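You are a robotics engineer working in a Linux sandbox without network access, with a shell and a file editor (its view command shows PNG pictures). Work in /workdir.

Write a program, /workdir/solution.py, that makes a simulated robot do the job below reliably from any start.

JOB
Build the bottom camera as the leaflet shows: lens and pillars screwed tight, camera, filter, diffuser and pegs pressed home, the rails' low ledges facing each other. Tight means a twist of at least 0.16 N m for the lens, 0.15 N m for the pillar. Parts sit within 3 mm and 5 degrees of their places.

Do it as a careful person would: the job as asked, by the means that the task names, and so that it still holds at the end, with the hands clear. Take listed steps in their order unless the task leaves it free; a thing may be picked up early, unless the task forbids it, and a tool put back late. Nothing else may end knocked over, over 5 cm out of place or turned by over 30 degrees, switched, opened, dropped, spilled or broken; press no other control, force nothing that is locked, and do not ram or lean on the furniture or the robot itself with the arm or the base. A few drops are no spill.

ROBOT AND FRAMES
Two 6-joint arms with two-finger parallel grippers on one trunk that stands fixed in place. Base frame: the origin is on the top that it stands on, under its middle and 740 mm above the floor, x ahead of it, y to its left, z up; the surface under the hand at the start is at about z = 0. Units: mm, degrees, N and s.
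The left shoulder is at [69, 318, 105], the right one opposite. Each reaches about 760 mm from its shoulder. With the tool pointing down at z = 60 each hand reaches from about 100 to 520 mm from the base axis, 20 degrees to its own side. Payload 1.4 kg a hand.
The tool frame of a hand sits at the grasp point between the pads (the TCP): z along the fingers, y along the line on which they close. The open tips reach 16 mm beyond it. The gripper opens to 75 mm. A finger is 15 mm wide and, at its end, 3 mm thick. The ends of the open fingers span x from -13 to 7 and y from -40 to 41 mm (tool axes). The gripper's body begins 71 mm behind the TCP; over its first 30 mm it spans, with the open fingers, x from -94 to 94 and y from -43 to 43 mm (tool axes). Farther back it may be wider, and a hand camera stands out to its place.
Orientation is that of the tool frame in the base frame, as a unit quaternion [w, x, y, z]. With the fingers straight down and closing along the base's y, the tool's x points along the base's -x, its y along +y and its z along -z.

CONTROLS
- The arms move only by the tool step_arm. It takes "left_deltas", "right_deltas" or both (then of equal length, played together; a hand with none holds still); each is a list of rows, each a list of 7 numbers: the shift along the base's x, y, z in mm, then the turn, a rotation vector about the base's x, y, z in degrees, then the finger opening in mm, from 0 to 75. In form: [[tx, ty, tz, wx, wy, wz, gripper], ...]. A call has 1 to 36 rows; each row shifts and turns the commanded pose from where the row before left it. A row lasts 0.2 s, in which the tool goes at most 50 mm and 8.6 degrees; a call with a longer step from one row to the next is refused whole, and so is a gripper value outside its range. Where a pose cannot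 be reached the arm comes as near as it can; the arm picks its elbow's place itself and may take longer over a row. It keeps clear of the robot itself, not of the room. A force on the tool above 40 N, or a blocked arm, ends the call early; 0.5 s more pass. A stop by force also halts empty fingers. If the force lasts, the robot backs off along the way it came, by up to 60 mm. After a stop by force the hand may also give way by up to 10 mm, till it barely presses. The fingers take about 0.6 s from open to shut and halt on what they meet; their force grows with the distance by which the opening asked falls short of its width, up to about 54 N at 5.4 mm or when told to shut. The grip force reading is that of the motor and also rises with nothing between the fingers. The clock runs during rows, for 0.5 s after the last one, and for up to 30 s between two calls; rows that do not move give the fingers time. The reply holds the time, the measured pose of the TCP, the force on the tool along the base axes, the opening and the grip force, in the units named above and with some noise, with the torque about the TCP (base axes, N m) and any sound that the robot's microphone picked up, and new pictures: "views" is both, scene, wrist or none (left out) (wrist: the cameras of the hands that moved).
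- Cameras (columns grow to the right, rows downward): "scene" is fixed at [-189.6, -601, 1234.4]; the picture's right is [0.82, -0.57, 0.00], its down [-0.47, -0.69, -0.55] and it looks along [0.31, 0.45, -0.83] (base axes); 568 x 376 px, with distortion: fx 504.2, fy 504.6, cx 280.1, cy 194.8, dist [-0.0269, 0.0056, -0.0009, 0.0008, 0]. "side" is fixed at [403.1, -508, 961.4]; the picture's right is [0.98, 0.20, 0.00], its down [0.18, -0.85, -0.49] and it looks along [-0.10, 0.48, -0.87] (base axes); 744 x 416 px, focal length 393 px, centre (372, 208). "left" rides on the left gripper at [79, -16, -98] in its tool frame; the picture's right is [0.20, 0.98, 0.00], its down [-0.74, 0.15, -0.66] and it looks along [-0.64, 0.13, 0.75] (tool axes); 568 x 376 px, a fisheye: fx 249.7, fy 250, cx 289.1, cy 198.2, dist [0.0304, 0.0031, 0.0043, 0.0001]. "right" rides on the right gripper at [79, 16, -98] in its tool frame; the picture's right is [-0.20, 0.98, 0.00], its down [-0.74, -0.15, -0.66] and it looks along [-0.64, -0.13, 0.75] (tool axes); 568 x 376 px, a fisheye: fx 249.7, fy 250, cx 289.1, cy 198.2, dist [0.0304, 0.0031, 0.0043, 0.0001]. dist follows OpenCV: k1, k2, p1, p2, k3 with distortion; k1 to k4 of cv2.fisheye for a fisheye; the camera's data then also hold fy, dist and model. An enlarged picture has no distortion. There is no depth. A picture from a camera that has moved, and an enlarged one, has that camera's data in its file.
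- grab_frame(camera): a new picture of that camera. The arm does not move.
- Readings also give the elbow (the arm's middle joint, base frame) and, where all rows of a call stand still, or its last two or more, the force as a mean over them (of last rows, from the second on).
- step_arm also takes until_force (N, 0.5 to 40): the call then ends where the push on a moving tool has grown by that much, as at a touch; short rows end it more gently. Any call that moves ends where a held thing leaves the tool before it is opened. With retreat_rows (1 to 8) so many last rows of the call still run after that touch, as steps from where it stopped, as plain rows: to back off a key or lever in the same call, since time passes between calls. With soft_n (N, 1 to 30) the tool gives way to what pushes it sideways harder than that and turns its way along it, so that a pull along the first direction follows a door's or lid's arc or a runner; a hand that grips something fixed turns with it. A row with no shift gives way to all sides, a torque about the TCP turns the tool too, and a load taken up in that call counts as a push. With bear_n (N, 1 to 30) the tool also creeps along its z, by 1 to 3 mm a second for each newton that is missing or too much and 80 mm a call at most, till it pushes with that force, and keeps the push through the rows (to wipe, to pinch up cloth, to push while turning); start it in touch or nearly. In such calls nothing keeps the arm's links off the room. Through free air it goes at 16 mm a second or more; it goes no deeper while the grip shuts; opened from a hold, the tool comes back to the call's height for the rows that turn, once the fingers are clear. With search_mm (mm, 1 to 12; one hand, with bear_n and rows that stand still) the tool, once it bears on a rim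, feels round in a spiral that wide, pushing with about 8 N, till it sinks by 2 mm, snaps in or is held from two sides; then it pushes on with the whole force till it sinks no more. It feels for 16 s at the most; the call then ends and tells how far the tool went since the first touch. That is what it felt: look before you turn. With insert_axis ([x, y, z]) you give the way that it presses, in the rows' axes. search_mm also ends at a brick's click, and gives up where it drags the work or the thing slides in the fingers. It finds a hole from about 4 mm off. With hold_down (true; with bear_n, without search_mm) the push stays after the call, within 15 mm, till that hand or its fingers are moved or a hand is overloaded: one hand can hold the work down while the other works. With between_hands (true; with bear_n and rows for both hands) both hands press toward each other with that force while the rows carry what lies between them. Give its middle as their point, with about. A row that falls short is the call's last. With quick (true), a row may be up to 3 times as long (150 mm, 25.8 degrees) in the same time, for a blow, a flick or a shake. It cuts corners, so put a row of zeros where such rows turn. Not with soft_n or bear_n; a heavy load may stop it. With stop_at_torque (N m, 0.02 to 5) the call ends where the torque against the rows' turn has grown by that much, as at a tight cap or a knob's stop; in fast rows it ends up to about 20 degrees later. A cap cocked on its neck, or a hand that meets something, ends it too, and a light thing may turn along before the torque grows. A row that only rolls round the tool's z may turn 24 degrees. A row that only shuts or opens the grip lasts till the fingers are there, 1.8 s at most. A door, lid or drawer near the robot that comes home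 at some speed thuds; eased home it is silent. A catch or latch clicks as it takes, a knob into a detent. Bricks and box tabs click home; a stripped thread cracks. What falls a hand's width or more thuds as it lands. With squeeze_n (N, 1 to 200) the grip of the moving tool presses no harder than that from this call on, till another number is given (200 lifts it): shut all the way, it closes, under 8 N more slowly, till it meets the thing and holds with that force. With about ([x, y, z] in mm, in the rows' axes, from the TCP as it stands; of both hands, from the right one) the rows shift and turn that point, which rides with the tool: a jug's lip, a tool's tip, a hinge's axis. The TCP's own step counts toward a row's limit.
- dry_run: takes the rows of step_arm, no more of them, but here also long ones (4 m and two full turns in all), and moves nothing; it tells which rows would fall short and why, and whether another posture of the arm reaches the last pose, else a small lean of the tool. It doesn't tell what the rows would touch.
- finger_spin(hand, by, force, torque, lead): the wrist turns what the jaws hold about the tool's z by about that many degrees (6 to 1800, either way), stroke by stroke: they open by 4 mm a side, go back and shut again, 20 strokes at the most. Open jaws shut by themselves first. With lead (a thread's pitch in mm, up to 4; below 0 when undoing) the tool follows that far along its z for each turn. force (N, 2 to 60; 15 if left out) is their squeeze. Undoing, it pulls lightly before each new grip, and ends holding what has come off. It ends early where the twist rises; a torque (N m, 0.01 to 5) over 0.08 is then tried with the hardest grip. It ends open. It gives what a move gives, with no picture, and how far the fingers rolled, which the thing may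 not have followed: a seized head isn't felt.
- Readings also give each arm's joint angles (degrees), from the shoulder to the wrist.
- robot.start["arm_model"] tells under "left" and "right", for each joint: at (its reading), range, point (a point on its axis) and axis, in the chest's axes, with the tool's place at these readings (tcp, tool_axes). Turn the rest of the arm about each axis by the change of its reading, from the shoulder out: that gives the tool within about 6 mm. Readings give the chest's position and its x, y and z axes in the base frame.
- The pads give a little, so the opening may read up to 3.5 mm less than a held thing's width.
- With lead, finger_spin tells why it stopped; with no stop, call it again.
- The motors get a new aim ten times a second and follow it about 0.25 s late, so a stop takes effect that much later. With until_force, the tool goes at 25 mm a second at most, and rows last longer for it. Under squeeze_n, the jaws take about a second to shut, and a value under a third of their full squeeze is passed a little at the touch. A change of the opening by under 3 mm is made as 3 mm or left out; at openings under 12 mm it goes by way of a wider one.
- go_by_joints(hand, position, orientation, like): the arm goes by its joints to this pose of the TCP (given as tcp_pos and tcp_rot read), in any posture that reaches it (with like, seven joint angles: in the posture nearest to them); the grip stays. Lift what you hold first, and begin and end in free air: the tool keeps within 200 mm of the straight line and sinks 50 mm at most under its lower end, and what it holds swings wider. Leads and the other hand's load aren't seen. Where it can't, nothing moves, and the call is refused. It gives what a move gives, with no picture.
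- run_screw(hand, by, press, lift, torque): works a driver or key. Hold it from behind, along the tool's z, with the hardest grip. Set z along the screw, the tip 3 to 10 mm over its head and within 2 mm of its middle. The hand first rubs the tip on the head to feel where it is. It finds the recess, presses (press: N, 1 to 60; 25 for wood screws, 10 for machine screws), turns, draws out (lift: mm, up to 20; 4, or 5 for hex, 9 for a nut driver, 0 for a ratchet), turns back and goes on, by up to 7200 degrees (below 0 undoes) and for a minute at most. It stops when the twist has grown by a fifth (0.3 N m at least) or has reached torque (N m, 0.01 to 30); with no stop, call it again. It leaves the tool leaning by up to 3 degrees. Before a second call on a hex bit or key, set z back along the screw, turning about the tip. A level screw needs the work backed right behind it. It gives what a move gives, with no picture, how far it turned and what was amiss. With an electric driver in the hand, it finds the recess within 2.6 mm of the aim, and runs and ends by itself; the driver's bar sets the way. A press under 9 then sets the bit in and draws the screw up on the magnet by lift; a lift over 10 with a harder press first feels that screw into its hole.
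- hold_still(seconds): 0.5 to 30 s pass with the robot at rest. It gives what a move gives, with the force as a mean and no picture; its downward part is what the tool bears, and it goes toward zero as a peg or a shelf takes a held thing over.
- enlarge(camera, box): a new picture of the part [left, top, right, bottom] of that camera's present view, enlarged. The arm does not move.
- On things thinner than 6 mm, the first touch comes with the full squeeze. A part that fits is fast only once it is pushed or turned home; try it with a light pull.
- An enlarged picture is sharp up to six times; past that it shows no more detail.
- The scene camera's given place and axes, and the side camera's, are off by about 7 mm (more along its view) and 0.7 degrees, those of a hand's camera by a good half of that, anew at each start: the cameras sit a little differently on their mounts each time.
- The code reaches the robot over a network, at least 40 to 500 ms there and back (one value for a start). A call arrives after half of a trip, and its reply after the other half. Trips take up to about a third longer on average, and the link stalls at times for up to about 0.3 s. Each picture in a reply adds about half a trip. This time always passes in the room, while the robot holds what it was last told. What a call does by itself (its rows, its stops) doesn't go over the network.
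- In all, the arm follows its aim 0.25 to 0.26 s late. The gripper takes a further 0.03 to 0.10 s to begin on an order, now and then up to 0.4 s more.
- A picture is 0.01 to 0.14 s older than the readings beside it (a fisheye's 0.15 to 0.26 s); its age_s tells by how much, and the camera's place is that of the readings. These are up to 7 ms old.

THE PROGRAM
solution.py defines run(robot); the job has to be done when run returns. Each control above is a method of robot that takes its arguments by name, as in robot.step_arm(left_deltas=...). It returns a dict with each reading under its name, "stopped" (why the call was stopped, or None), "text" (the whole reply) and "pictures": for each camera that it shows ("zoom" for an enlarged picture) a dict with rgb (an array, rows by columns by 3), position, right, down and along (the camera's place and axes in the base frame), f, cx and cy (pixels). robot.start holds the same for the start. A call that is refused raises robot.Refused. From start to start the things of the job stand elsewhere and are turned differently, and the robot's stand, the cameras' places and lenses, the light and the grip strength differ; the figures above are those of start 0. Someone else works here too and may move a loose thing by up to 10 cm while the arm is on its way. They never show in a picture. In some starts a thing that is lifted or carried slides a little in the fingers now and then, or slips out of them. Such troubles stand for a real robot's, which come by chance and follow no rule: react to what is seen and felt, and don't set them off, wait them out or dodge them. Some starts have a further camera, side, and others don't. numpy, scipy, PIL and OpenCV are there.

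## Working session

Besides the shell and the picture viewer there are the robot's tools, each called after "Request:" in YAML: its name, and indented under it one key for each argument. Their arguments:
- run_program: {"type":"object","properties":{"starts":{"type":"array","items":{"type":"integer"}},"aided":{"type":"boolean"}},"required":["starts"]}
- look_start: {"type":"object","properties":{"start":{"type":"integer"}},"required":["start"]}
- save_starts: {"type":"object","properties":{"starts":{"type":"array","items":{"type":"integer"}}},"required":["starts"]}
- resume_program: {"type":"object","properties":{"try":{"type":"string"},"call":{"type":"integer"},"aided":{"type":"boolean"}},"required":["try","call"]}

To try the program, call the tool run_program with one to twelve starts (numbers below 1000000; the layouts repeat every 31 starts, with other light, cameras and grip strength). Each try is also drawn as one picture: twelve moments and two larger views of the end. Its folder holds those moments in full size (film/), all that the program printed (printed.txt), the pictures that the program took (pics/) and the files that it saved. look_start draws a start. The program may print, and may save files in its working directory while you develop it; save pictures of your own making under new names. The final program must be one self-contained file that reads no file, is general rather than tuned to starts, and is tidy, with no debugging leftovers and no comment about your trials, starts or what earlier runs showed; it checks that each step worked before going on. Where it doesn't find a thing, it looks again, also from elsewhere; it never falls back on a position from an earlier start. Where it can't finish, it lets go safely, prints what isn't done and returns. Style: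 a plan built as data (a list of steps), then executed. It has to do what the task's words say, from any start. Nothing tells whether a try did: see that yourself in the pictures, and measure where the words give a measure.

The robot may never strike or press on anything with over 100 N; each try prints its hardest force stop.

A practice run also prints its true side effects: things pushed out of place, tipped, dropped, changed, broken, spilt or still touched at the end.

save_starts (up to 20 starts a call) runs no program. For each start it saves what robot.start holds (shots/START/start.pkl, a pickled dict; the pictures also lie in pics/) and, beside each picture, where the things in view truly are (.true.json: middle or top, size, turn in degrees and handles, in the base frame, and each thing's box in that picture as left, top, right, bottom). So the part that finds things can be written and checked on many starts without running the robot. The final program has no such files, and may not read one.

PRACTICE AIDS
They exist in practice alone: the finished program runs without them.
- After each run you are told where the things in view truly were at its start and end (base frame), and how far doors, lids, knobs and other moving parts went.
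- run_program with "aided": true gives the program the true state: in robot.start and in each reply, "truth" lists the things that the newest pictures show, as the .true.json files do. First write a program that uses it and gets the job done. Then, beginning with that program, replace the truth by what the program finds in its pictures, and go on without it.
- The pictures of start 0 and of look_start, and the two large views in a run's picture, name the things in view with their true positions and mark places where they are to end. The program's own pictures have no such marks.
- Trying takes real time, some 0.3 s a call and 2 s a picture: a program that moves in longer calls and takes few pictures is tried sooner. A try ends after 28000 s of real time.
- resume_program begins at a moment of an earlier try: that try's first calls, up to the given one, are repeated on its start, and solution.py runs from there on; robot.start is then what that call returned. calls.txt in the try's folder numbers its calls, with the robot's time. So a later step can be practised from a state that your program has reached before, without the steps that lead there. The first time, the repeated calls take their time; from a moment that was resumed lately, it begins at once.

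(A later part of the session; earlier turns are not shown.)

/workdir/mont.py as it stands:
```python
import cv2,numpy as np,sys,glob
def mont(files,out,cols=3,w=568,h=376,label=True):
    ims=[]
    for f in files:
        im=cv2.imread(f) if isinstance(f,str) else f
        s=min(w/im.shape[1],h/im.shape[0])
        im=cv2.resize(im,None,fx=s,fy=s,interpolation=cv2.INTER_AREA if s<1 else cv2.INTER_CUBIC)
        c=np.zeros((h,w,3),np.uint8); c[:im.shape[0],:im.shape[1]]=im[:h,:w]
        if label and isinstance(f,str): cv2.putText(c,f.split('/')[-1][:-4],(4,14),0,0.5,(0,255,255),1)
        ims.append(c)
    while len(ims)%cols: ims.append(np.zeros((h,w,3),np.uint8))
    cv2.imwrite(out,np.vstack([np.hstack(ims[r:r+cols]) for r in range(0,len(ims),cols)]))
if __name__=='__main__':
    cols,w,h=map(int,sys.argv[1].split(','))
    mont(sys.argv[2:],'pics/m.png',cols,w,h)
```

```bash
cd /workdir/runs; f() { sed -n "$2" 042_start$1/log.txt | grep -v "obs " | cut -c1-200; echo; }; f 17 '640,730p'; f 21 '630,690p'; grep -E "^(23[3-7]|26[2-5]) step" 042_start17/texts.txt | cut -c1-300;  grep -E "^(18[3-7]) step" 042_start21/texts.txt | cut -c1-300
```

```text
[213 531]       miss [ 1.14  1.78 -2.78  0.27  0.2   0.04] sag [-0.28  0.34  0.03 -0.14 -0.11 -0.36]
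[215 534]       miss [ 0.18  0.93 -1.35  0.12  0.31  0.4 ] sag [-0.33  0.56 -0.15 -0.04 -0.06 -0.27]
[217 537]       miss [ 0.22  1.12 -0.4  -0.   -0.25  0.15] sag [-0.2   0.55 -0.02 -0.19 -0.31 -0.12]
[219 540]       miss [ 0.35  1.73 -0.77 -0.1   0.24  0.27] sag [-0.26  0.55  0.08 -0.26 -0.26 -0.05]
[221 543]       miss [-0.65  1.64 -0.84 -0.07  0.34 -0.21] sag [-0.29  0.62  0.11 -0.22 -0.1  -0.26]
[223 546]       miss [-0.18  1.38  0.5  -0.21 -0.08  0.34] sag [-0.26  0.5   0.24 -0.34 -0.21 -0.1 ]
[225 549]       miss [ 0.85  1.04  0.04 -0.37  0.1   0.07] sag [-0.32  0.46  0.27 -0.42 -0.17 -0.19]
[227 552]       miss [0.43 1.49 0.89 0.08 0.22 0.14] sag [-0.39  0.61 -0.01 -0.13 -0.12 -0.25]
[227 552]    REL hover [-1.47 -0.28 10.9  -0.23 -0.02  0.14] lens [192, -53, 90] yaw -150 tilt 1 z [65, 114]
[228 555]    TEXT step_arm heard: pop
[230 557]    REL down [ 0.14 -0.09  3.74  0.29 -1.22 -0.13] lens [192, -54, 83] yaw -150 tilt 0 z [58, 107]
[232 560]    TEXT step_arm heard: snap
[232 560]    ARC left 0 32
[237 568]       miss [  5.92 -11.01  13.99  -3.22  -1.1   -0.06] sag [0. 0. 0. 0. 0. 0.]
[237 568] TROUBLE the place is out of reach
[253 599]       miss [-1.45 -1.45 11.41 -0.51  0.64 -0.13] sag [0. 0. 0. 0. 0. 0.]
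[255 603]       miss [-0.6  -0.61 -0.55 -0.21 -0.12  0.02] sag [ 0.01 -0.04  0.19 -0.09  0.08  0.01]
[255 603]       miss [-3.87 -0.9  30.17 -0.21 -0.12  0.02] sag [ 0.01 -0.04  0.19 -0.09  0.08  0.01]
[257 607]       miss [-0.84 -0.62 -1.06 -0.21  0.31 -0.22] sag [-0.03  0.06  0.19 -0.06  0.09 -0.12]
[260 613]    ARC right 10 34
[265 625]       miss [15.54 29.26  5.41  6.4  -3.57  0.24] sag [0. 0. 0. 0. 0. 0.]
[265 625] TROUBLE the place is out of reach
[281 656]       miss [-0.75  3.5  13.43  0.39 -0.33  0.12] sag [0. 0. 0. 0. 0. 0.]
[283 659]       miss [-2.35  1.48 -5.76 -0.65 -2.11  0.18] sag [-0.13  0.61  0.08  0.02 -0.16 -0.05]
[285 663]       miss [ 0.16  0.61  0.02 -0.18 -0.09  0.74] sag [-0.13  0.59  0.15 -0.05 -0.2   0.02]
[285 663]       miss [-0.96  2.88 30.85 -0.18 -0.09  0.74] sag [-0.13  0.59  0.15 -0.05 -0.2   0.02]

[173 480]       miss [-0.05 -0.12 -4.98 -0.45  0.38 -0.44] sag [-0.02  0.41  0.21 -0.32  0.13 -0.24]
[174 484]    TEXT step_arm heard: snap
[175 484]       miss [ 0.22 -1.26 -0.56 -0.27  0.46 -0.08] sag [ 0.04  0.54  0.11 -0.19  0.09 -0.24]
[177 487]       miss [ 0.47 -0.01 -1.51 -0.22  0.33 -0.11] sag [ 0.03  0.76 -0.05 -0.11  0.1  -0.33]
[177 487]    REL hover [ 0.29 -0.18  8.49 -0.04  0.39 -0.12] lens [316, -14, 88] yaw -3 tilt 1 z [63, 112]
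[179 490]    TEXT step_arm heard: pop
[180 490]    REL down [-1.02 -0.17  3.18  0.1   1.43  0.08] lens [315, -14, 83] yaw -3 tilt 0 z [58, 107]
[182 494]    TEXT step_arm heard: snap
[182 494]    ARC right 0 32
[187 503]       miss [33.56 27.6   6.85  6.52 -5.99 -0.45] sag [0. 0. 0. 0. 0. 0.]
[187 503] TROUBLE the place is out of reach
[203 537]       miss [-7.43 -0.33 18.18  0.33  0.47 -0.28] sag [0. 0. 0. 0. 0. 0.]
[205 540]       miss [ 0.84  1.22 -5.64  0.52  0.47  0.27] sag [-0.17  0.26  0.57 -0.43 -0.05 -0.08]
[205 540]       miss [-1.33  3.76 25.08  0.52  0.47  0.27] sag [-0.17  0.26  0.57 -0.43 -0.05 -0.08]
[207 544]       miss [ 0.54 -0.61  0.15  0.23  0.01  0.14] sag [-0.17  0.42  0.33 -0.3  -0.17 -0.09]
[210 550]    ARC left 10 30
[212 554]       miss [-4.48  2.43 -1.89  0.54  0.87 -0.41] sag [-0.17  0.42  0.33 -0.3  -0.17 -0.09]
[214 557]       miss [-0.02  0.63  0.16 -0.09 -0.03  0.41] sag [-0.16  0.41  0.34 -0.29 -0.14  0.05]
[214 557]     1440 lens [315, -14, 82] yaw -3 tilt 0 z [58, 106] camera [315, -14, 37] yaw 177 tilt 0 z [14, 59]
[216 567]    STROKE 29 0.08 [-1.   2.3 -0.5] 0

233 step_arm {'left_deltas': (3, [0.0, 0.0, 0.0, 0.0, -0.0, 0.0]), 'squeeze_n': 200} [] ('l', [70.6, 21.7, 0.0, 84.5, 65.1, 80.5, -39.7], [1.5, -2.9, 1.4], [0.01, 0.03, -0.07], 46.6)
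234 step_arm {'left_deltas': (10, [6.4, 4.8, 50.7, -0.2, -0.8, -0.9])} [] ('l', [69.9, 21.6, 0.0, 75.2, 75.1, 80.7, -40.6], [0.0, -0.6, -1.4], [-0.06, 0.04, 0.04], 46.6)
235 step_arm {'left_deltas': (3, [0.0, 0.0, 0.0, -0.0, 0.0, -0.0]), 'squeeze_n': 200} [] ('l', [69.8, 21.6, 0.0, 75.1, 75.2, 80.7, -40.6], [-0.4, -0.7, -1.9], [-0.03, 0.02, 0.05], 46.6)
236 step_arm {'left_deltas': (7, [2.2, -22.5, -7.8, 9.3, 1.4, 38.5])} [] ('l', [69.5, 34.3, 0.0, 54.8, 85.9, 87.2, -3.9], [-2.9, 5.7, -2.6], [-0.04, 0.0, -0.05], 46.6)
262 step_arm {'right_deltas': (10, [-3.2, 1.6, 55.1, 0.9, -0.6, 0.1])} [] ('r', [58.1, 2.5, 0.0, 97.9, 75.6, 97.2, 51.4], [0.4, -0.4, -2.1], [0.01, -0.07, 0.0], 46.9)
263 step_arm {'right_deltas': (3, [0.0, 0.0, 0.0, -0.0, -0.0, -0.0]), 'squeeze_n': 200} [] ('r', [58.1, 2.5, 0.0, 97.9, 75.6, 97.2, 51.4], [1.2, 0.1, -1.9], [0.01, -0.05, 0.06], 46.9)
264 step_arm {'right_deltas': (29, [25.1, 32.0, -13.8, -21.2, -9.8, 50.6])} [] ('r', [59.8, 23.0, 0.0, 75.4, 85.9, 89.3, 1.1], [-2.7, -4.5, -2.0], [0.01, -0.05, -0.05], 46.9)
183 step_arm {'right_deltas': (3, [0.0, 0.0, 0.0, -0.0, -0.0, 0.0]), 'squeeze_n': 200} [] ('r', [47.6, 27.7, 0.0, 75.7, 69.4, 94.3, 15.7], [1.8, 2.4, 1.4], [-0.07, 0.01, -0.09], 46.7)
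184 step_arm {'right_deltas': (10, [-1.7, -2.4, 41.3, -0.8, 1.0, -0.2])} [] ('r', [47.4, 28.1, 0.0, 64.9, 80.1, 94.2, 15.5], [-3.5, -4.0, -2.6], [0.01, -0.05, -0.01], 46.7)
185 step_arm {'right_deltas': (3, [0.0, 0.0, 0.0, -0.0, 0.0, 0.0]), 'squeeze_n': 200} [] ('r', [47.4, 28.1, 0.0, 64.9, 80.1, 94.2, 15.5], [-2.9, -5.0, -3.5], [0.02, -0.09, -0.02], 46.7)
186 step_arm {'right_deltas': (14, [30.7, 33.1, -8.8, -1.7, -0.1, 13.8])} [] ('r', [47.5, 42.4, 0.0, 42.7, 86.5, 91.6, 1.2], [-2.9, -2.1, -0.8], [0.0, -0.05, 0.04], 46.7)
```

```bash
cd /workdir/runs; f() { sed -n "$2" 042_start$1/log.txt | grep -v "obs \(plate\|pillar\|peg\|base\|ring\|diff\|rail\|lens\|filt\)" | cut -c1-230; echo; }; f 18 '555,740p'
```

```text
[121 366]    TEXT step_arm heard: thud | stopped in row 22 (left hand): the held thing left the tool; the commanded pose is now the measured one
[121 366] TROUBLE the arm was stopped: stopped in row 22 (left hand): the held thing left the tool; the commanded pose is now the measured one
[130 378]      obs camera BAD q0.21 v0.9 s9 [-14.8  -13.25  -1.41  -0.06   0.4    0.08] 1.01s
[133 384]      obs camera BAD q0.24 v0.8 s4 [ -2.29 -14.05  -0.13  -0.06   0.03  -0.7 ] 1.00s
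[136 390]      obs camera BAD q0.31 v0.8 s5 [-14.74  -8.42  -0.35  -0.08   0.26   0.35] 0.87s
[139 396]      obs camera OK  q0.47 v1.0 s18 [ -0.75   5.27   6.7    1.07 -23.22  10.6 ] 0.31s
[139 396]      obs camera OK  q0.64 v1.0 s13 [  7.43  -0.29 -11.6    3.59 -10.87  13.26] 0.26s
[139 396]    CONFIRM camera [434.57  58.2   33.82] 0.84 [0.47 0.64] [23.66  0.  ]
[139 396]      obs camera OK  q0.68 v1.0 s0 [ 1.92  1.02 -1.15 -0.19  0.4  -0.03] 0.11s
[139 396] ROUTE camera [('left', 17, array([224., 327.,  22.,  66.,  71., -66.])), ('left', 9, array([197.,  48.,   0.,   0.,   0.,  54.])), ('left', 0, array([325.,  46.,  14.,  -0.,   0.,  91.]))] 15.8
[142 403]      obs camera OK  q0.57 v1.0 s2 [-1.47  0.78  0.94  0.02  0.04 -0.19] 0.54s
[142 403]       miss [-2.33 -0.94 13.48 -0.01  0.01  0.  ] sag [0. 0. 0. 0. 0. 0.]
[144 407]      obs camera OK  q0.61 v1.0 s11 [ 1.6  -0.2   1.93 -0.05  0.08  0.16] 0.52s
[144 407]       miss [-4.32  0.25 -9.85  0.19  0.83 -0.24] sag [ 0.04  0.4   0.85 -0.52  0.29 -0.1 ]
[146 410]      obs camera OK  q0.60 v1.0 s0 [-0.37  0.14  0.02 -0.07  0.    0.03] 0.38s
[146 410]       miss [-0.17 -0.78  1.76  0.17 -0.07  0.12] sag [ 0.1   0.46  0.53 -0.23  0.25 -0.  ]
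[146 410]       miss [-3.54 -2.4  32.39  0.17 -0.07  0.12] sag [ 0.1   0.46  0.53 -0.23  0.25 -0.  ]
[148 415]      obs camera OK  q0.66 v1.0 s2 [ 0.12 -0.12  1.01  0.07 -0.07  0.01] 0.37s
[148 415]       miss [-0.6  -0.15 -1.   -0.09 -0.09 -0.15] sag [ 0.12  0.41  0.61 -0.32  0.29 -0.07]
[151 420]      obs camera OK  q0.64 v0.8 s1 [ 0.57  0.04  0.51  0.31 -0.2   0.11] 0.32s
[153 428]      obs camera OK  q0.62 v0.8 s0 [-0.02  0.06  0.11 -0.1  -0.05  0.02] 0.05s
[153 428]       miss [-1.36 -1.38 19.55 -0.08  0.79  0.1 ] sag [0. 0. 0. 0. 0. 0.]
[155 430]      obs camera OK  q0.68 v0.8 s0 [-0.06  0.13  0.03 -0.23 -0.19  0.13] 0.06s
[155 430]       miss [ 0.68 -0.7   0.21 -0.14 -0.42  0.24] sag [ 0.08 -0.17  0.09 -0.06 -0.1   0.16]
[159 437]      obs camera OK  q0.68 v1.0 s8 [ 0.94 -3.87  2.19 -0.1   0.59  0.29] 0.20s
[162 445]      obs camera BAD q0.34 v1.0 s1 [-0.27  1.52 -0.42  0.37 -0.44 -0.16] 0.91s
[163 445]      obs camera BAD q0.34 v1.0 s1 [-0.24  1.57 -0.37  0.34 -0.42 -0.34] 0.93s
[163 445] TROUBLE the camera is not where it was
[171 458]      obs camera OK  q0.49 v1.0 s1 [-1.31 -2.97 -0.29 -0.31 -0.05 -0.65] 1.00s
[174 464]      obs camera OK  q0.47 v1.0 s1 [ 1.05  6.02 -0.71  0.   -0.    0.35] 1.08s
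[178 477]      obs camera OK  q0.44 v1.0 s1 [-4.86 -0.49  1.18  0.21  0.04 -0.2 ] 1.14s
[182 492]      obs camera OK  q0.25 v1.0 s11 [  3.84  -2.7    0.88  -0.07  -0.01 -22.44] 0.55s
[182 492]    CONFIRM camera [223.06 308.19  21.69] 0.81 [0.25] [0.]
[184 494]      obs camera OK  q0.29 v1.0 s7 [  5.22  -5.19  -0.74  -0.19  -0.06 -15.03] 0.35s
[184 494]      obs camera OK  q0.38 v1.0 s13 [ -9.37  -8.73  -0.36  -0.16  -0.34 -23.91] 0.43s
[184 494]    CONFIRM camera [223.48 312.    22.  ] 0.79 [0.29 0.38] [0. 0.]
[186 498]      obs camera OK  q0.44 v1.0 s12 [  8.41  -2.13   0.51   0.15   0.03 -22.74] 0.40s
[186 498]      obs camera OK  q0.36 v1.0 s4 [ -4.73  -5.13  -0.25   0.07   0.09 -13.9 ] 0.37s
[186 498]    CONFIRM camera [223.48 312.    22.  ] 0.79 [0.44 0.36] [0. 0.]
[188 503]      obs camera OK  q0.49 v1.0 s14 [  6.21  -2.72  -1.23  -0.06   0.13 -23.78] 0.38s
[188 503]      obs camera OK  q0.57 v1.0 s13 [-10.51  -9.03  -0.54  -0.41   0.26 -23.46] 0.35s
[188 503]    CONFIRM camera [223.48 312.    22.  ] 0.79 [0.49 0.57] [5.54 0.  ]
[190 508]      obs camera OK  q0.45 v1.0 s1 [ 2.48  1.72  0.61  0.03  0.07 -0.73] 0.45s
[190 508]      obs camera OK  q0.61 v1.0 s1 [ 1.56  5.06  0.61 -0.11  0.09 -0.99] 0.15s
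[190 508]    CONFIRM camera [223.48 312.    22.  ] 0.79 [0.45 0.61] [10.82  0.  ]
[190 508]      obs camera OK  q0.65 v1.0 s0 [ 0.09  0.22  0.49 -0.15  0.14  0.08] 0.27s
[190 508] ROUTE camera [('left', 18, array([ 323.,  358.,   22.,  102.,   40., -102.])), ('left', 8, array([268., 248.,   0.,   0.,   0.,  66.])), ('left', 0, array([325.,  48.,  14.,  -0.,   0.,  91.]))] 15.5
[193 519]      obs camera OK  q0.49 v1.0 s4 [ 1.79 -5.1   1.27 -0.29  0.6   0.5 ] 1.10s
[193 519]       miss [-0.38  3.37 10.35  0.16  0.26 -0.02] sag [0. 0. 0. 0. 0. 0.]
[195 523]      obs camera OK  q0.47 v1.0 s1 [ 0.32 -0.43  0.67 -0.17  0.34  0.12] 1.04s
[195 523]       miss [-0.   -0.66 -1.23  0.29 -0.35  0.06] sag [ 0.31 -0.26  0.32 -0.21 -0.28  0.33]
[195 523]       miss [ 0.08 -0.61 29.77  0.29 -0.35  0.06] sag [ 0.31 -0.26  0.32 -0.21 -0.28  0.33]
[197 527]      obs camera OK  q0.44 v1.0 s0 [ 0.05 -0.4   0.29  0.03  0.09  0.25] 1.01s
[197 527]       miss [ 1.49 -1.26 -0.73 -0.34  0.08 -0.04] sag [ 0.21 -0.09  0.21 -0.22 -0.15  0.27]
[199 531]      obs camera OK  q0.46 v1.0 s1 [ 0.24  0.    0.55 -0.03  0.11  0.01] 1.09s
[199 531]       miss [ 1.01 -0.52  0.25 -0.04 -0.09  0.02] sag [ 0.19 -0.05  0.11 -0.16 -0.18  0.23]
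[202 536]      obs camera OK  q0.75 v0.9 s12 [ -0.17  -1.19  11.28 -31.03  -2.67  -0.36] 0.83s
[202 536] TROUBLE the camera has slid in the fingers
[206 541] ROUTE camera [('left', 23, array([230., 249.,  22., -50.,  80.,  50.])), ('left', 9, array([410., 512.,   0.,   0.,   0.,  44.])), ('left', 0, array([325.,  48.,  14.,  -0.,   0.,  91.]))] 20.7
[208 548]      obs camera OK  q0.75 v0.9 s2 [-0.11 -0.07  0.25 -0.61  0.41  0.14] 0.52s
[208 548]       miss [-2.29 -2.31 17.7  -0.43  1.06  0.22] sag [0. 0. 0. 0. 0. 0.]
[210 551]      obs camera OK  q0.74 v0.9 s0 [ 0.02  0.    0.03 -0.23  0.07  0.03] 0.04s
[210 551]       miss [-2.75  0.05 -1.07 -0.26  0.81  0.21] sag [ 0.11 -0.22  0.32  0.27  0.53  0.09]
[212 554]      obs camera OK  q0.73 v0.9 s0 [-0.    0.02  0.02 -0.16  0.04  0.01] 0.06s
[212 554]       miss [ 0.87 -0.06  0.24 -0.11  0.08  0.13] sag [ 0.02 -0.35  0.41  0.28  0.48  0.02]
[216 561]      obs camera OK  q0.75 v0.7 s7 [10.16 16.32  0.69  0.03 -0.06  1.74] 0.69s
[216 561] TROUBLE the camera can't be held there
[224 572]      obs camera OK  q0.64 v1.0 s5 [-0.59  1.73 -0.48 -0.26 -0.24  0.37] 0.50s
[227 576]      obs camera OK  q0.41 v1.0 s0 [ 1.71  0.43  0.2  -0.2   0.13  0.38] 1.00s
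[230 582]      obs camera OK  q0.46 v1.0 s0 [ 1.55  2.08  0.01 -0.04 -0.13 -0.16] 1.28s
[233 588]      obs camera OK  q0.45 v1.0 s2 [-1.08  2.57 -0.85  0.35 -0.22 -4.1 ] 0.42s
[233 588]      obs camera OK  q0.38 v1.0 s1 [-2.41 -0.91 -0.44  0.12 -0.12 -4.49] 0.46s
[233 588]    CONFIRM camera [250.77 285.77  22.  ] 0.82 [0.45 0.38] [0. 0.]
[235 593]      obs camera OK  q0.40 v1.0 s1 [ 2.24  0.7   0.46 -0.19  0.08 -2.99] 0.43s
[235 593]      obs camera OK  q0.35 v1.0 s2 [ 0.34 -1.81 -0.89 -0.06 -0.27 -3.05] 0.50s
[235 593]    CONFIRM camera [250.77 285.77  22.  ] 0.82 [0.4  0.35] [0. 0.]
[237 598]      obs camera OK  q0.58 v1.0 s7 [-2.35  1.39 -0.8  -0.37  1.05 -5.08] 0.21s
[237 598]      obs camera OK  q0.49 v1.0 s1 [-2.6  -1.82  0.22  0.15 -0.38 -4.6 ] 0.39s
[237 598]    CONFIRM camera [250.77 285.77  22.  ] 0.82 [0.58 0.49] [ 0.  -1.7]
[239 605]      obs camera OK  q0.60 v1.0 s2 [ 2.57 -0.31  1.27 -0.01 -0.01 -0.25] 0.20s
[239 605]      obs camera OK  q0.38 v1.0 s1 [ 2.08 -0.24 -0.71  0.27 -0.17  0.29] 0.52s
[239 605]    CONFIRM camera [250.77 285.77  22.  ] 0.82 [0.6  0.38] [ 0.   14.42]
[239 605]      obs camera OK  q0.60 v1.0 s1 [-0.03  0.04  1.25 -0.   -0.01 -0.01] 0.15s
[239 605] ROUTE camera [('left', 17, array([187., 221.,  22., -28.,  87.,  28.])), ('left', 9, array([ 259.,  510.,    0.,   -0.,   -0., -107.])), ('left', 0, array([325.,  47.,  14.,  -0.,   0.,  91.]))] 16.3
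[242 614]      obs camera OK  q0.64 v1.0 s2 [-0.05 -0.05 -0.27 -0.38  0.17  0.85] 0.32s
[242 614]       miss [-0.15 -0.37  9.22  0.07  0.17 -0.52] sag [0. 0. 0. 0. 0. 0.]
[244 617]      obs camera OK  q0.63 v1.0 s1 [ 0.38  0.59  0.36 -0.23  0.1  -0.22] 0.42s
[244 617]       miss [-0.43  0.26 -1.77  0.    0.24  0.35] sag [-0.24  0.29  0.04 -0.07  0.05 -0.15]
[244 617]       miss [-0.37  0.32 29.23  0.    0.24  0.35] sag [-0.24  0.29  0.04 -0.07  0.05 -0.15]
[246 620]      obs camera OK  q0.80 v1.0 s4 [ 1.53 -0.74  0.49 -0.16 -0.14  0.17] 0.36s
[246 620]       miss [-1.92  0.68 -0.65  0.23 -0.01 -0.06] sag [-0.16  0.23  0.12 -0.07 -0.08 -0.1 ]
[248 623]      obs camera OK  q0.78 v1.0 s0 [-0.21  0.22  0.01 -0.14 -0.03 -0.05] 0.39s
[248 623]       miss [ 0.59  0.05  0.66  0.04 -0.18  0.23] sag [-0.21  0.18  0.05  0.01 -0.09 -0.12]
[251 627]      obs camera OK  q0.76 v0.9 s1 [-0.15  0.19  0.43 -0.08 -0.03 -0.54] 0.39s
[253 634]      obs camera OK  q0.80 v0.9 s2 [-3.49 -2.11  0.41  1.85 -2.51 -0.07] 0.25s
[253 634]       miss [-6.85 -1.87 18.44  1.86 -2.26  0.12] sag [0. 0. 0. 0. 0. 0.]
[255 637]      obs camera OK  q0.76 v0.9 s0 [-0.06  0.06  0.08  0.01  0.01 -0.01] 0.05s
[255 637]       miss [-1.92  0.41 -0.89 -0.15 -0.17 -0.07] sag [-0.19 -0.2   0.29 -0.23  0.13 -0.4 ]
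[259 644]      obs camera OK  q0.62 v1.0 s5 [-0.23  1.11  1.42 -0.59 -0.43 -0.1 ] 0.24s
[262 648]      obs camera OK  q0.57 v1.0 s12 [-2.67 -1.33 -2.21 -0.5   0.31  0.72] 0.72s
[262 648]       miss [ 2.47  3.96 13.02  0.18  0.4  -0.38] sag [0. 0. 0. 0. 0. 0.]
[264 651]      obs camera OK  q0.58 v1.0 s1 [ 0.14  0.26 -0.65 -0.06  0.12 -0.02] 0.37s
[264 651]       miss [-4.36 -0.2  -0.69  0.18  0.82 -0.04] sag [-0.03  0.29  0.36  0.07 -0.26 -0.02]
[266 654]      obs camera OK  q0.62 v1.0 s4 [-0.5  -0.09 -0.11 -0.47  0.67  0.11] 0.49s
[266 654]       miss [ 0.12 -0.24  1.4   0.46 -0.16  0.2 ] sag [-0.08  0.32  0.21  0.24 -0.26  0.08]
[266 654]       miss [10.71  7.68 27.26  0.46 -0.16  0.2 ] sag [-0.08  0.32  0.21  0.24 -0.26  0.08]
[268 658]      obs camera OK  q0.41 v1.0 s0 [ 0.71  0.2   0.42 -0.16 -0.15  0.24] 1.41s
[268 658]       miss [-0.82 -0.41 -0.85  0.12 -0.13 -0.4 ] sag [-0.04  0.39  0.05  0.25 -0.37 -0.02]
[271 663]      obs camera OK  q0.70 v1.0 s4 [ 5.14  3.88  1.73  2.55 -4.63 -0.25] 0.85s
[273 671]      obs camera OK  q0.64 v1.0 s1 [ 2.14  0.68  0.32 -0.62 -0.34  4.65] 0.44s
[273 671] TROUBLE the camera has slid in the fingers
[277 677] ROUTE camera [('left', 23, array([429., 514.,   0.,   0.,   0.,  31.])), ('left', 0, array([325.,  47.,  14.,  -0.,   0.,  91.]))] 7.3
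[279 685]      obs camera OK  q0.64 v1.0 s3 [-0.07 -0.42  0.01 -0.7   0.16  0.29] 0.07s
[279 685]       miss [-0.5  -3.44 14.56 -0.77 -0.05  0.04] sag [0. 0. 0. 0. 0. 0.]
[281 689]      obs camera OK  q0.67 v1.0 s1 [-0.09 -0.16  0.1  -0.21  0.08  0.13] 0.07s
[281 689]       miss [-4.9  -0.55  0.65  0.73  1.15  0.33] sag [ 0.14  0.21 -0.03  0.76 -0.82  0.48]
[283 691]      obs camera OK  q0.65 v1.0 s0 [-0.08 -0.01  0.04 -0.03  0.07 -0.  ] 0.08s
[283 691]       miss [-1.71 -0.29  0.71  0.17  0.48 -0.04] sag [ 0.12  0.31 -0.19  0.9  -0.96  0.35]
[287 699]      obs camera OK  q0.56 v1.0 s11 [ 0.39 -5.69  0.41 -0.48  0.   -3.71] 0.79s
[290 706]      obs camera BAD q0.39 v1.0 s1 [ 1.42 -2.07 -0.6  -0.3  -0.28 -1.24] 1.15s
[291 706]      obs camera BAD q0.37 v1.0 s2 [ 1.31 -1.76 -1.36  0.27 -0.02 -1.33] 1.20s
[291 706] TROUBLE the camera is not where it was
[299 720]      obs camera BAD q0.33 v1.0 s1 [ 2.37 -1.15  1.01 -0.24  0.05 -0.72] 1.78s
[302 725]      obs camera BAD q0.23 v1.0 s1 [ 5.94 -4.19  0.3   0.04 -0.07  1.95] 1.80s
[305 731]      obs camera BAD q0.29 v1.0 s0 [ 3.72  0.32 -0.12  0.    0.01 -1.07] 1.74s
[308 738]      obs camera OK  q0.30 v1.0 s1 [-3.35  3.2  -0.64 -0.17  0.06 -1.62] 0.62s
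[308 738]    CONFIRM camera [434.98 508.94  21.69] 0.79 [0.3] [0.]
[310 741]      obs camera OK  q0.36 v1.0 s6 [ -6.26   4.3    0.43  -0.02  -0.27 -16.72] 0.49s
[310 741]      obs camera OK  q0.33 v1.0 s18 [  3.04  -6.29   1.3    0.02  -0.15 -27.72] 0.62s
[310 741]    CONFIRM camera [434.95 509.89  22.  ] 0.77 [0.36 0.33] [0. 0.]
[312 745]      obs camera OK  q0.22 v1.0 s7 [ -5.77   4.63  -0.97   0.27  -0.03 -17.55] 0.64s
[312 745]      obs camera OK  q0.28 v1.0 s5 [  0.92   0.19   0.87   0.1   -0.06 -14.2 ] 0.60s
[312 745]    CONFIRM camera [434.95 509.89  22.  ] 0.77 [0.22 0.28] [0. 0.]
[314 748]      obs camera OK  q0.40 v1.0 s10 [  0.35 -18.46  -0.44   0.09  -0.29   9.86] 0.57s
[314 748]      obs camera OK  q0.69 v1.0 s10 [  8.01 -12.61   0.1   -0.22  -0.47  13.48] 0.23s
[314 748]    CONFIRM camera [427.36 526.66  22.  ] 0.57 [0.4  0.69] [27.14  0.  ]
[314 748]      obs camera OK  q0.72 v1.0 s1 [ 0.51 -0.73  0.12 -0.15 -0.48  0.05] 0.24s
[314 748] ROUTE camera [('left', 9, array([201.,  -4.,   0.,   0.,   0., -37.])), ('left', 0, array([326.,  48.,  14.,  -0.,   0.,  91.]))] 14.9
[317 758]      obs camera OK  q0.80 v1.0 s12 [-2.15 -3.59  0.57  0.48 -0.52  0.15] 0.35s
[317 758]       miss [ 6.28 15.41  9.49  3.51 -2.29 -0.26] sag [0. 0. 0. 0. 0. 0.]
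[319 761]      obs camera OK  q0.52 v1.0 s7 [ 4.05 -6.22 -0.37  1.02  0.05  8.15] 1.46s
[319 761]       miss [-2.39  8.09  0.98  0.26 -0.   -7.98] sag [-0.15 -0.59  0.6  -0.44 -0.24 -0.02]
[321 766]      obs camera OK  q0.60 v1.0 s12 [ 1.3  -2.93  1.2  -0.37 -0.59 -0.97] 0.74s
[321 766]       miss [-1.05 -2.11 -7.78 -0.93  1.07  0.75] sag [-0.01  0.19  0.41 -0.25  0.01 -0.1 ]
[323 769]      obs camera OK  q0.61 v1.0 s2 [-0.16 -0.55  0.26 -0.5  -0.21 -0.21] 0.48s
[323 769]       miss [ 0.19 -1.47 -2.15 -0.34  0.12  0.49] sag [-0.05  0.53  0.26 -0.16  0.25 -0.14]
[323 769]       miss [-7.24  9.38 23.79 -0.34  0.12  0.49] sag [-0.05  0.53  0.26 -0.16  0.25 -0.14]
[325 773]      obs camera OK  q0.68 v0.9 s1 [-3.63  5.75  0.39  0.16  0.1  -0.27] 1.22s
[325 773]       miss [ 3.96 -7.99 -1.96 -0.3   0.2   0.34] sag [-0.    0.83 -0.01  0.01  0.3  -0.16]
[327 776]      obs camera OK  q0.79 v1.0 s1 [ 0.03  0.25  0.56  0.34 -0.07  0.04] 0.30s
[327 776]       miss [-0.99 -3.48 -1.72 -0.29  0.25  0.01] sag [ 0.03  0.8   0.24 -0.14  0.33 -0.14]
[329 779]      obs camera OK  q0.75 v1.0 s1 [ 0.17 -0.13 -0.19  0.32 -0.08  0.09] 0.31s
[329 779]       miss [-0.43 -1.63 -1.19 -0.25  0.37 -0.  ] sag [ 0.06  0.92  0.14 -0.03  0.28 -0.08]
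[332 784]      obs camera OK  q0.86 v1.0 s2 [-0.89  0.96  0.63  0.2  -0.27 -0.26] 0.36s
[335 796]      obs camera OK  q0.90 v1.0 s0 [-0.01  0.02 -0.04  0.08  0.   -0.02] 0.08s
[335 796]       miss [-1.08  4.58 13.03  0.66  0.29 -0.32] sag [0. 0. 0. 0. 0. 0.]
[337 799]      obs camera OK  q0.85 v1.0 s0 [-0.09  0.1  -0.    0.   -0.06 -0.05] 0.09s
[337 799]       miss [ 1.61  1.8  -1.73  0.33 -0.25  0.37] sag [-0.02  0.11  0.18  0.03 -0.39  0.1 ]
[339 802]      obs camera OK  q0.80 v1.0 s0 [-0.01  0.06  0.01  0.09  0.03  0.  ] 0.06s
[339 802]       miss [-0.31 -1.77 -0.11 -0.    0.14 -0.11] sag [ 0.08  0.24  0.05  0.09 -0.41  0.13]
[343 810]      obs camera OK  q0.85 v1.0 s6 [ 0.33 -1.96  2.1  -0.39  0.35 -0.46] 0.46s
[346 818]      obs camera OK  q0.67 v1.0 s8 [-0.28  1.87 -2.04 -0.05  0.39  0.29] 0.38s
[346 818]       miss [ 0.09 -1.24 10.99  0.27  0.53  0.11] sag [0. 0. 0. 0. 0. 0.]
[348 822]      obs camera OK  q0.63 v1.0 s11 [ 0.72 -1.32  0.92 -0.5   0.1   0.03] 0.84s
[348 822]       miss [-0.26  1.89 -5.53  0.78  0.24  0.31] sag [-0.01  0.48  0.39 -0.18 -0.05  0.18]
[350 825]      obs camera OK  q0.64 v1.0 s4 [-0.1   0.43 -0.7  -0.11  0.15  0.04] 0.62s
```

```bash
cd /workdir; python mont.py 4,400,400 $(for n in 0139 0148 0159 0163 0190 0199 0216 0239 0259 0287 0291 0314; do echo runs/042_start18/ov/$n.jpg; done)
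```

```text
(no output)
```

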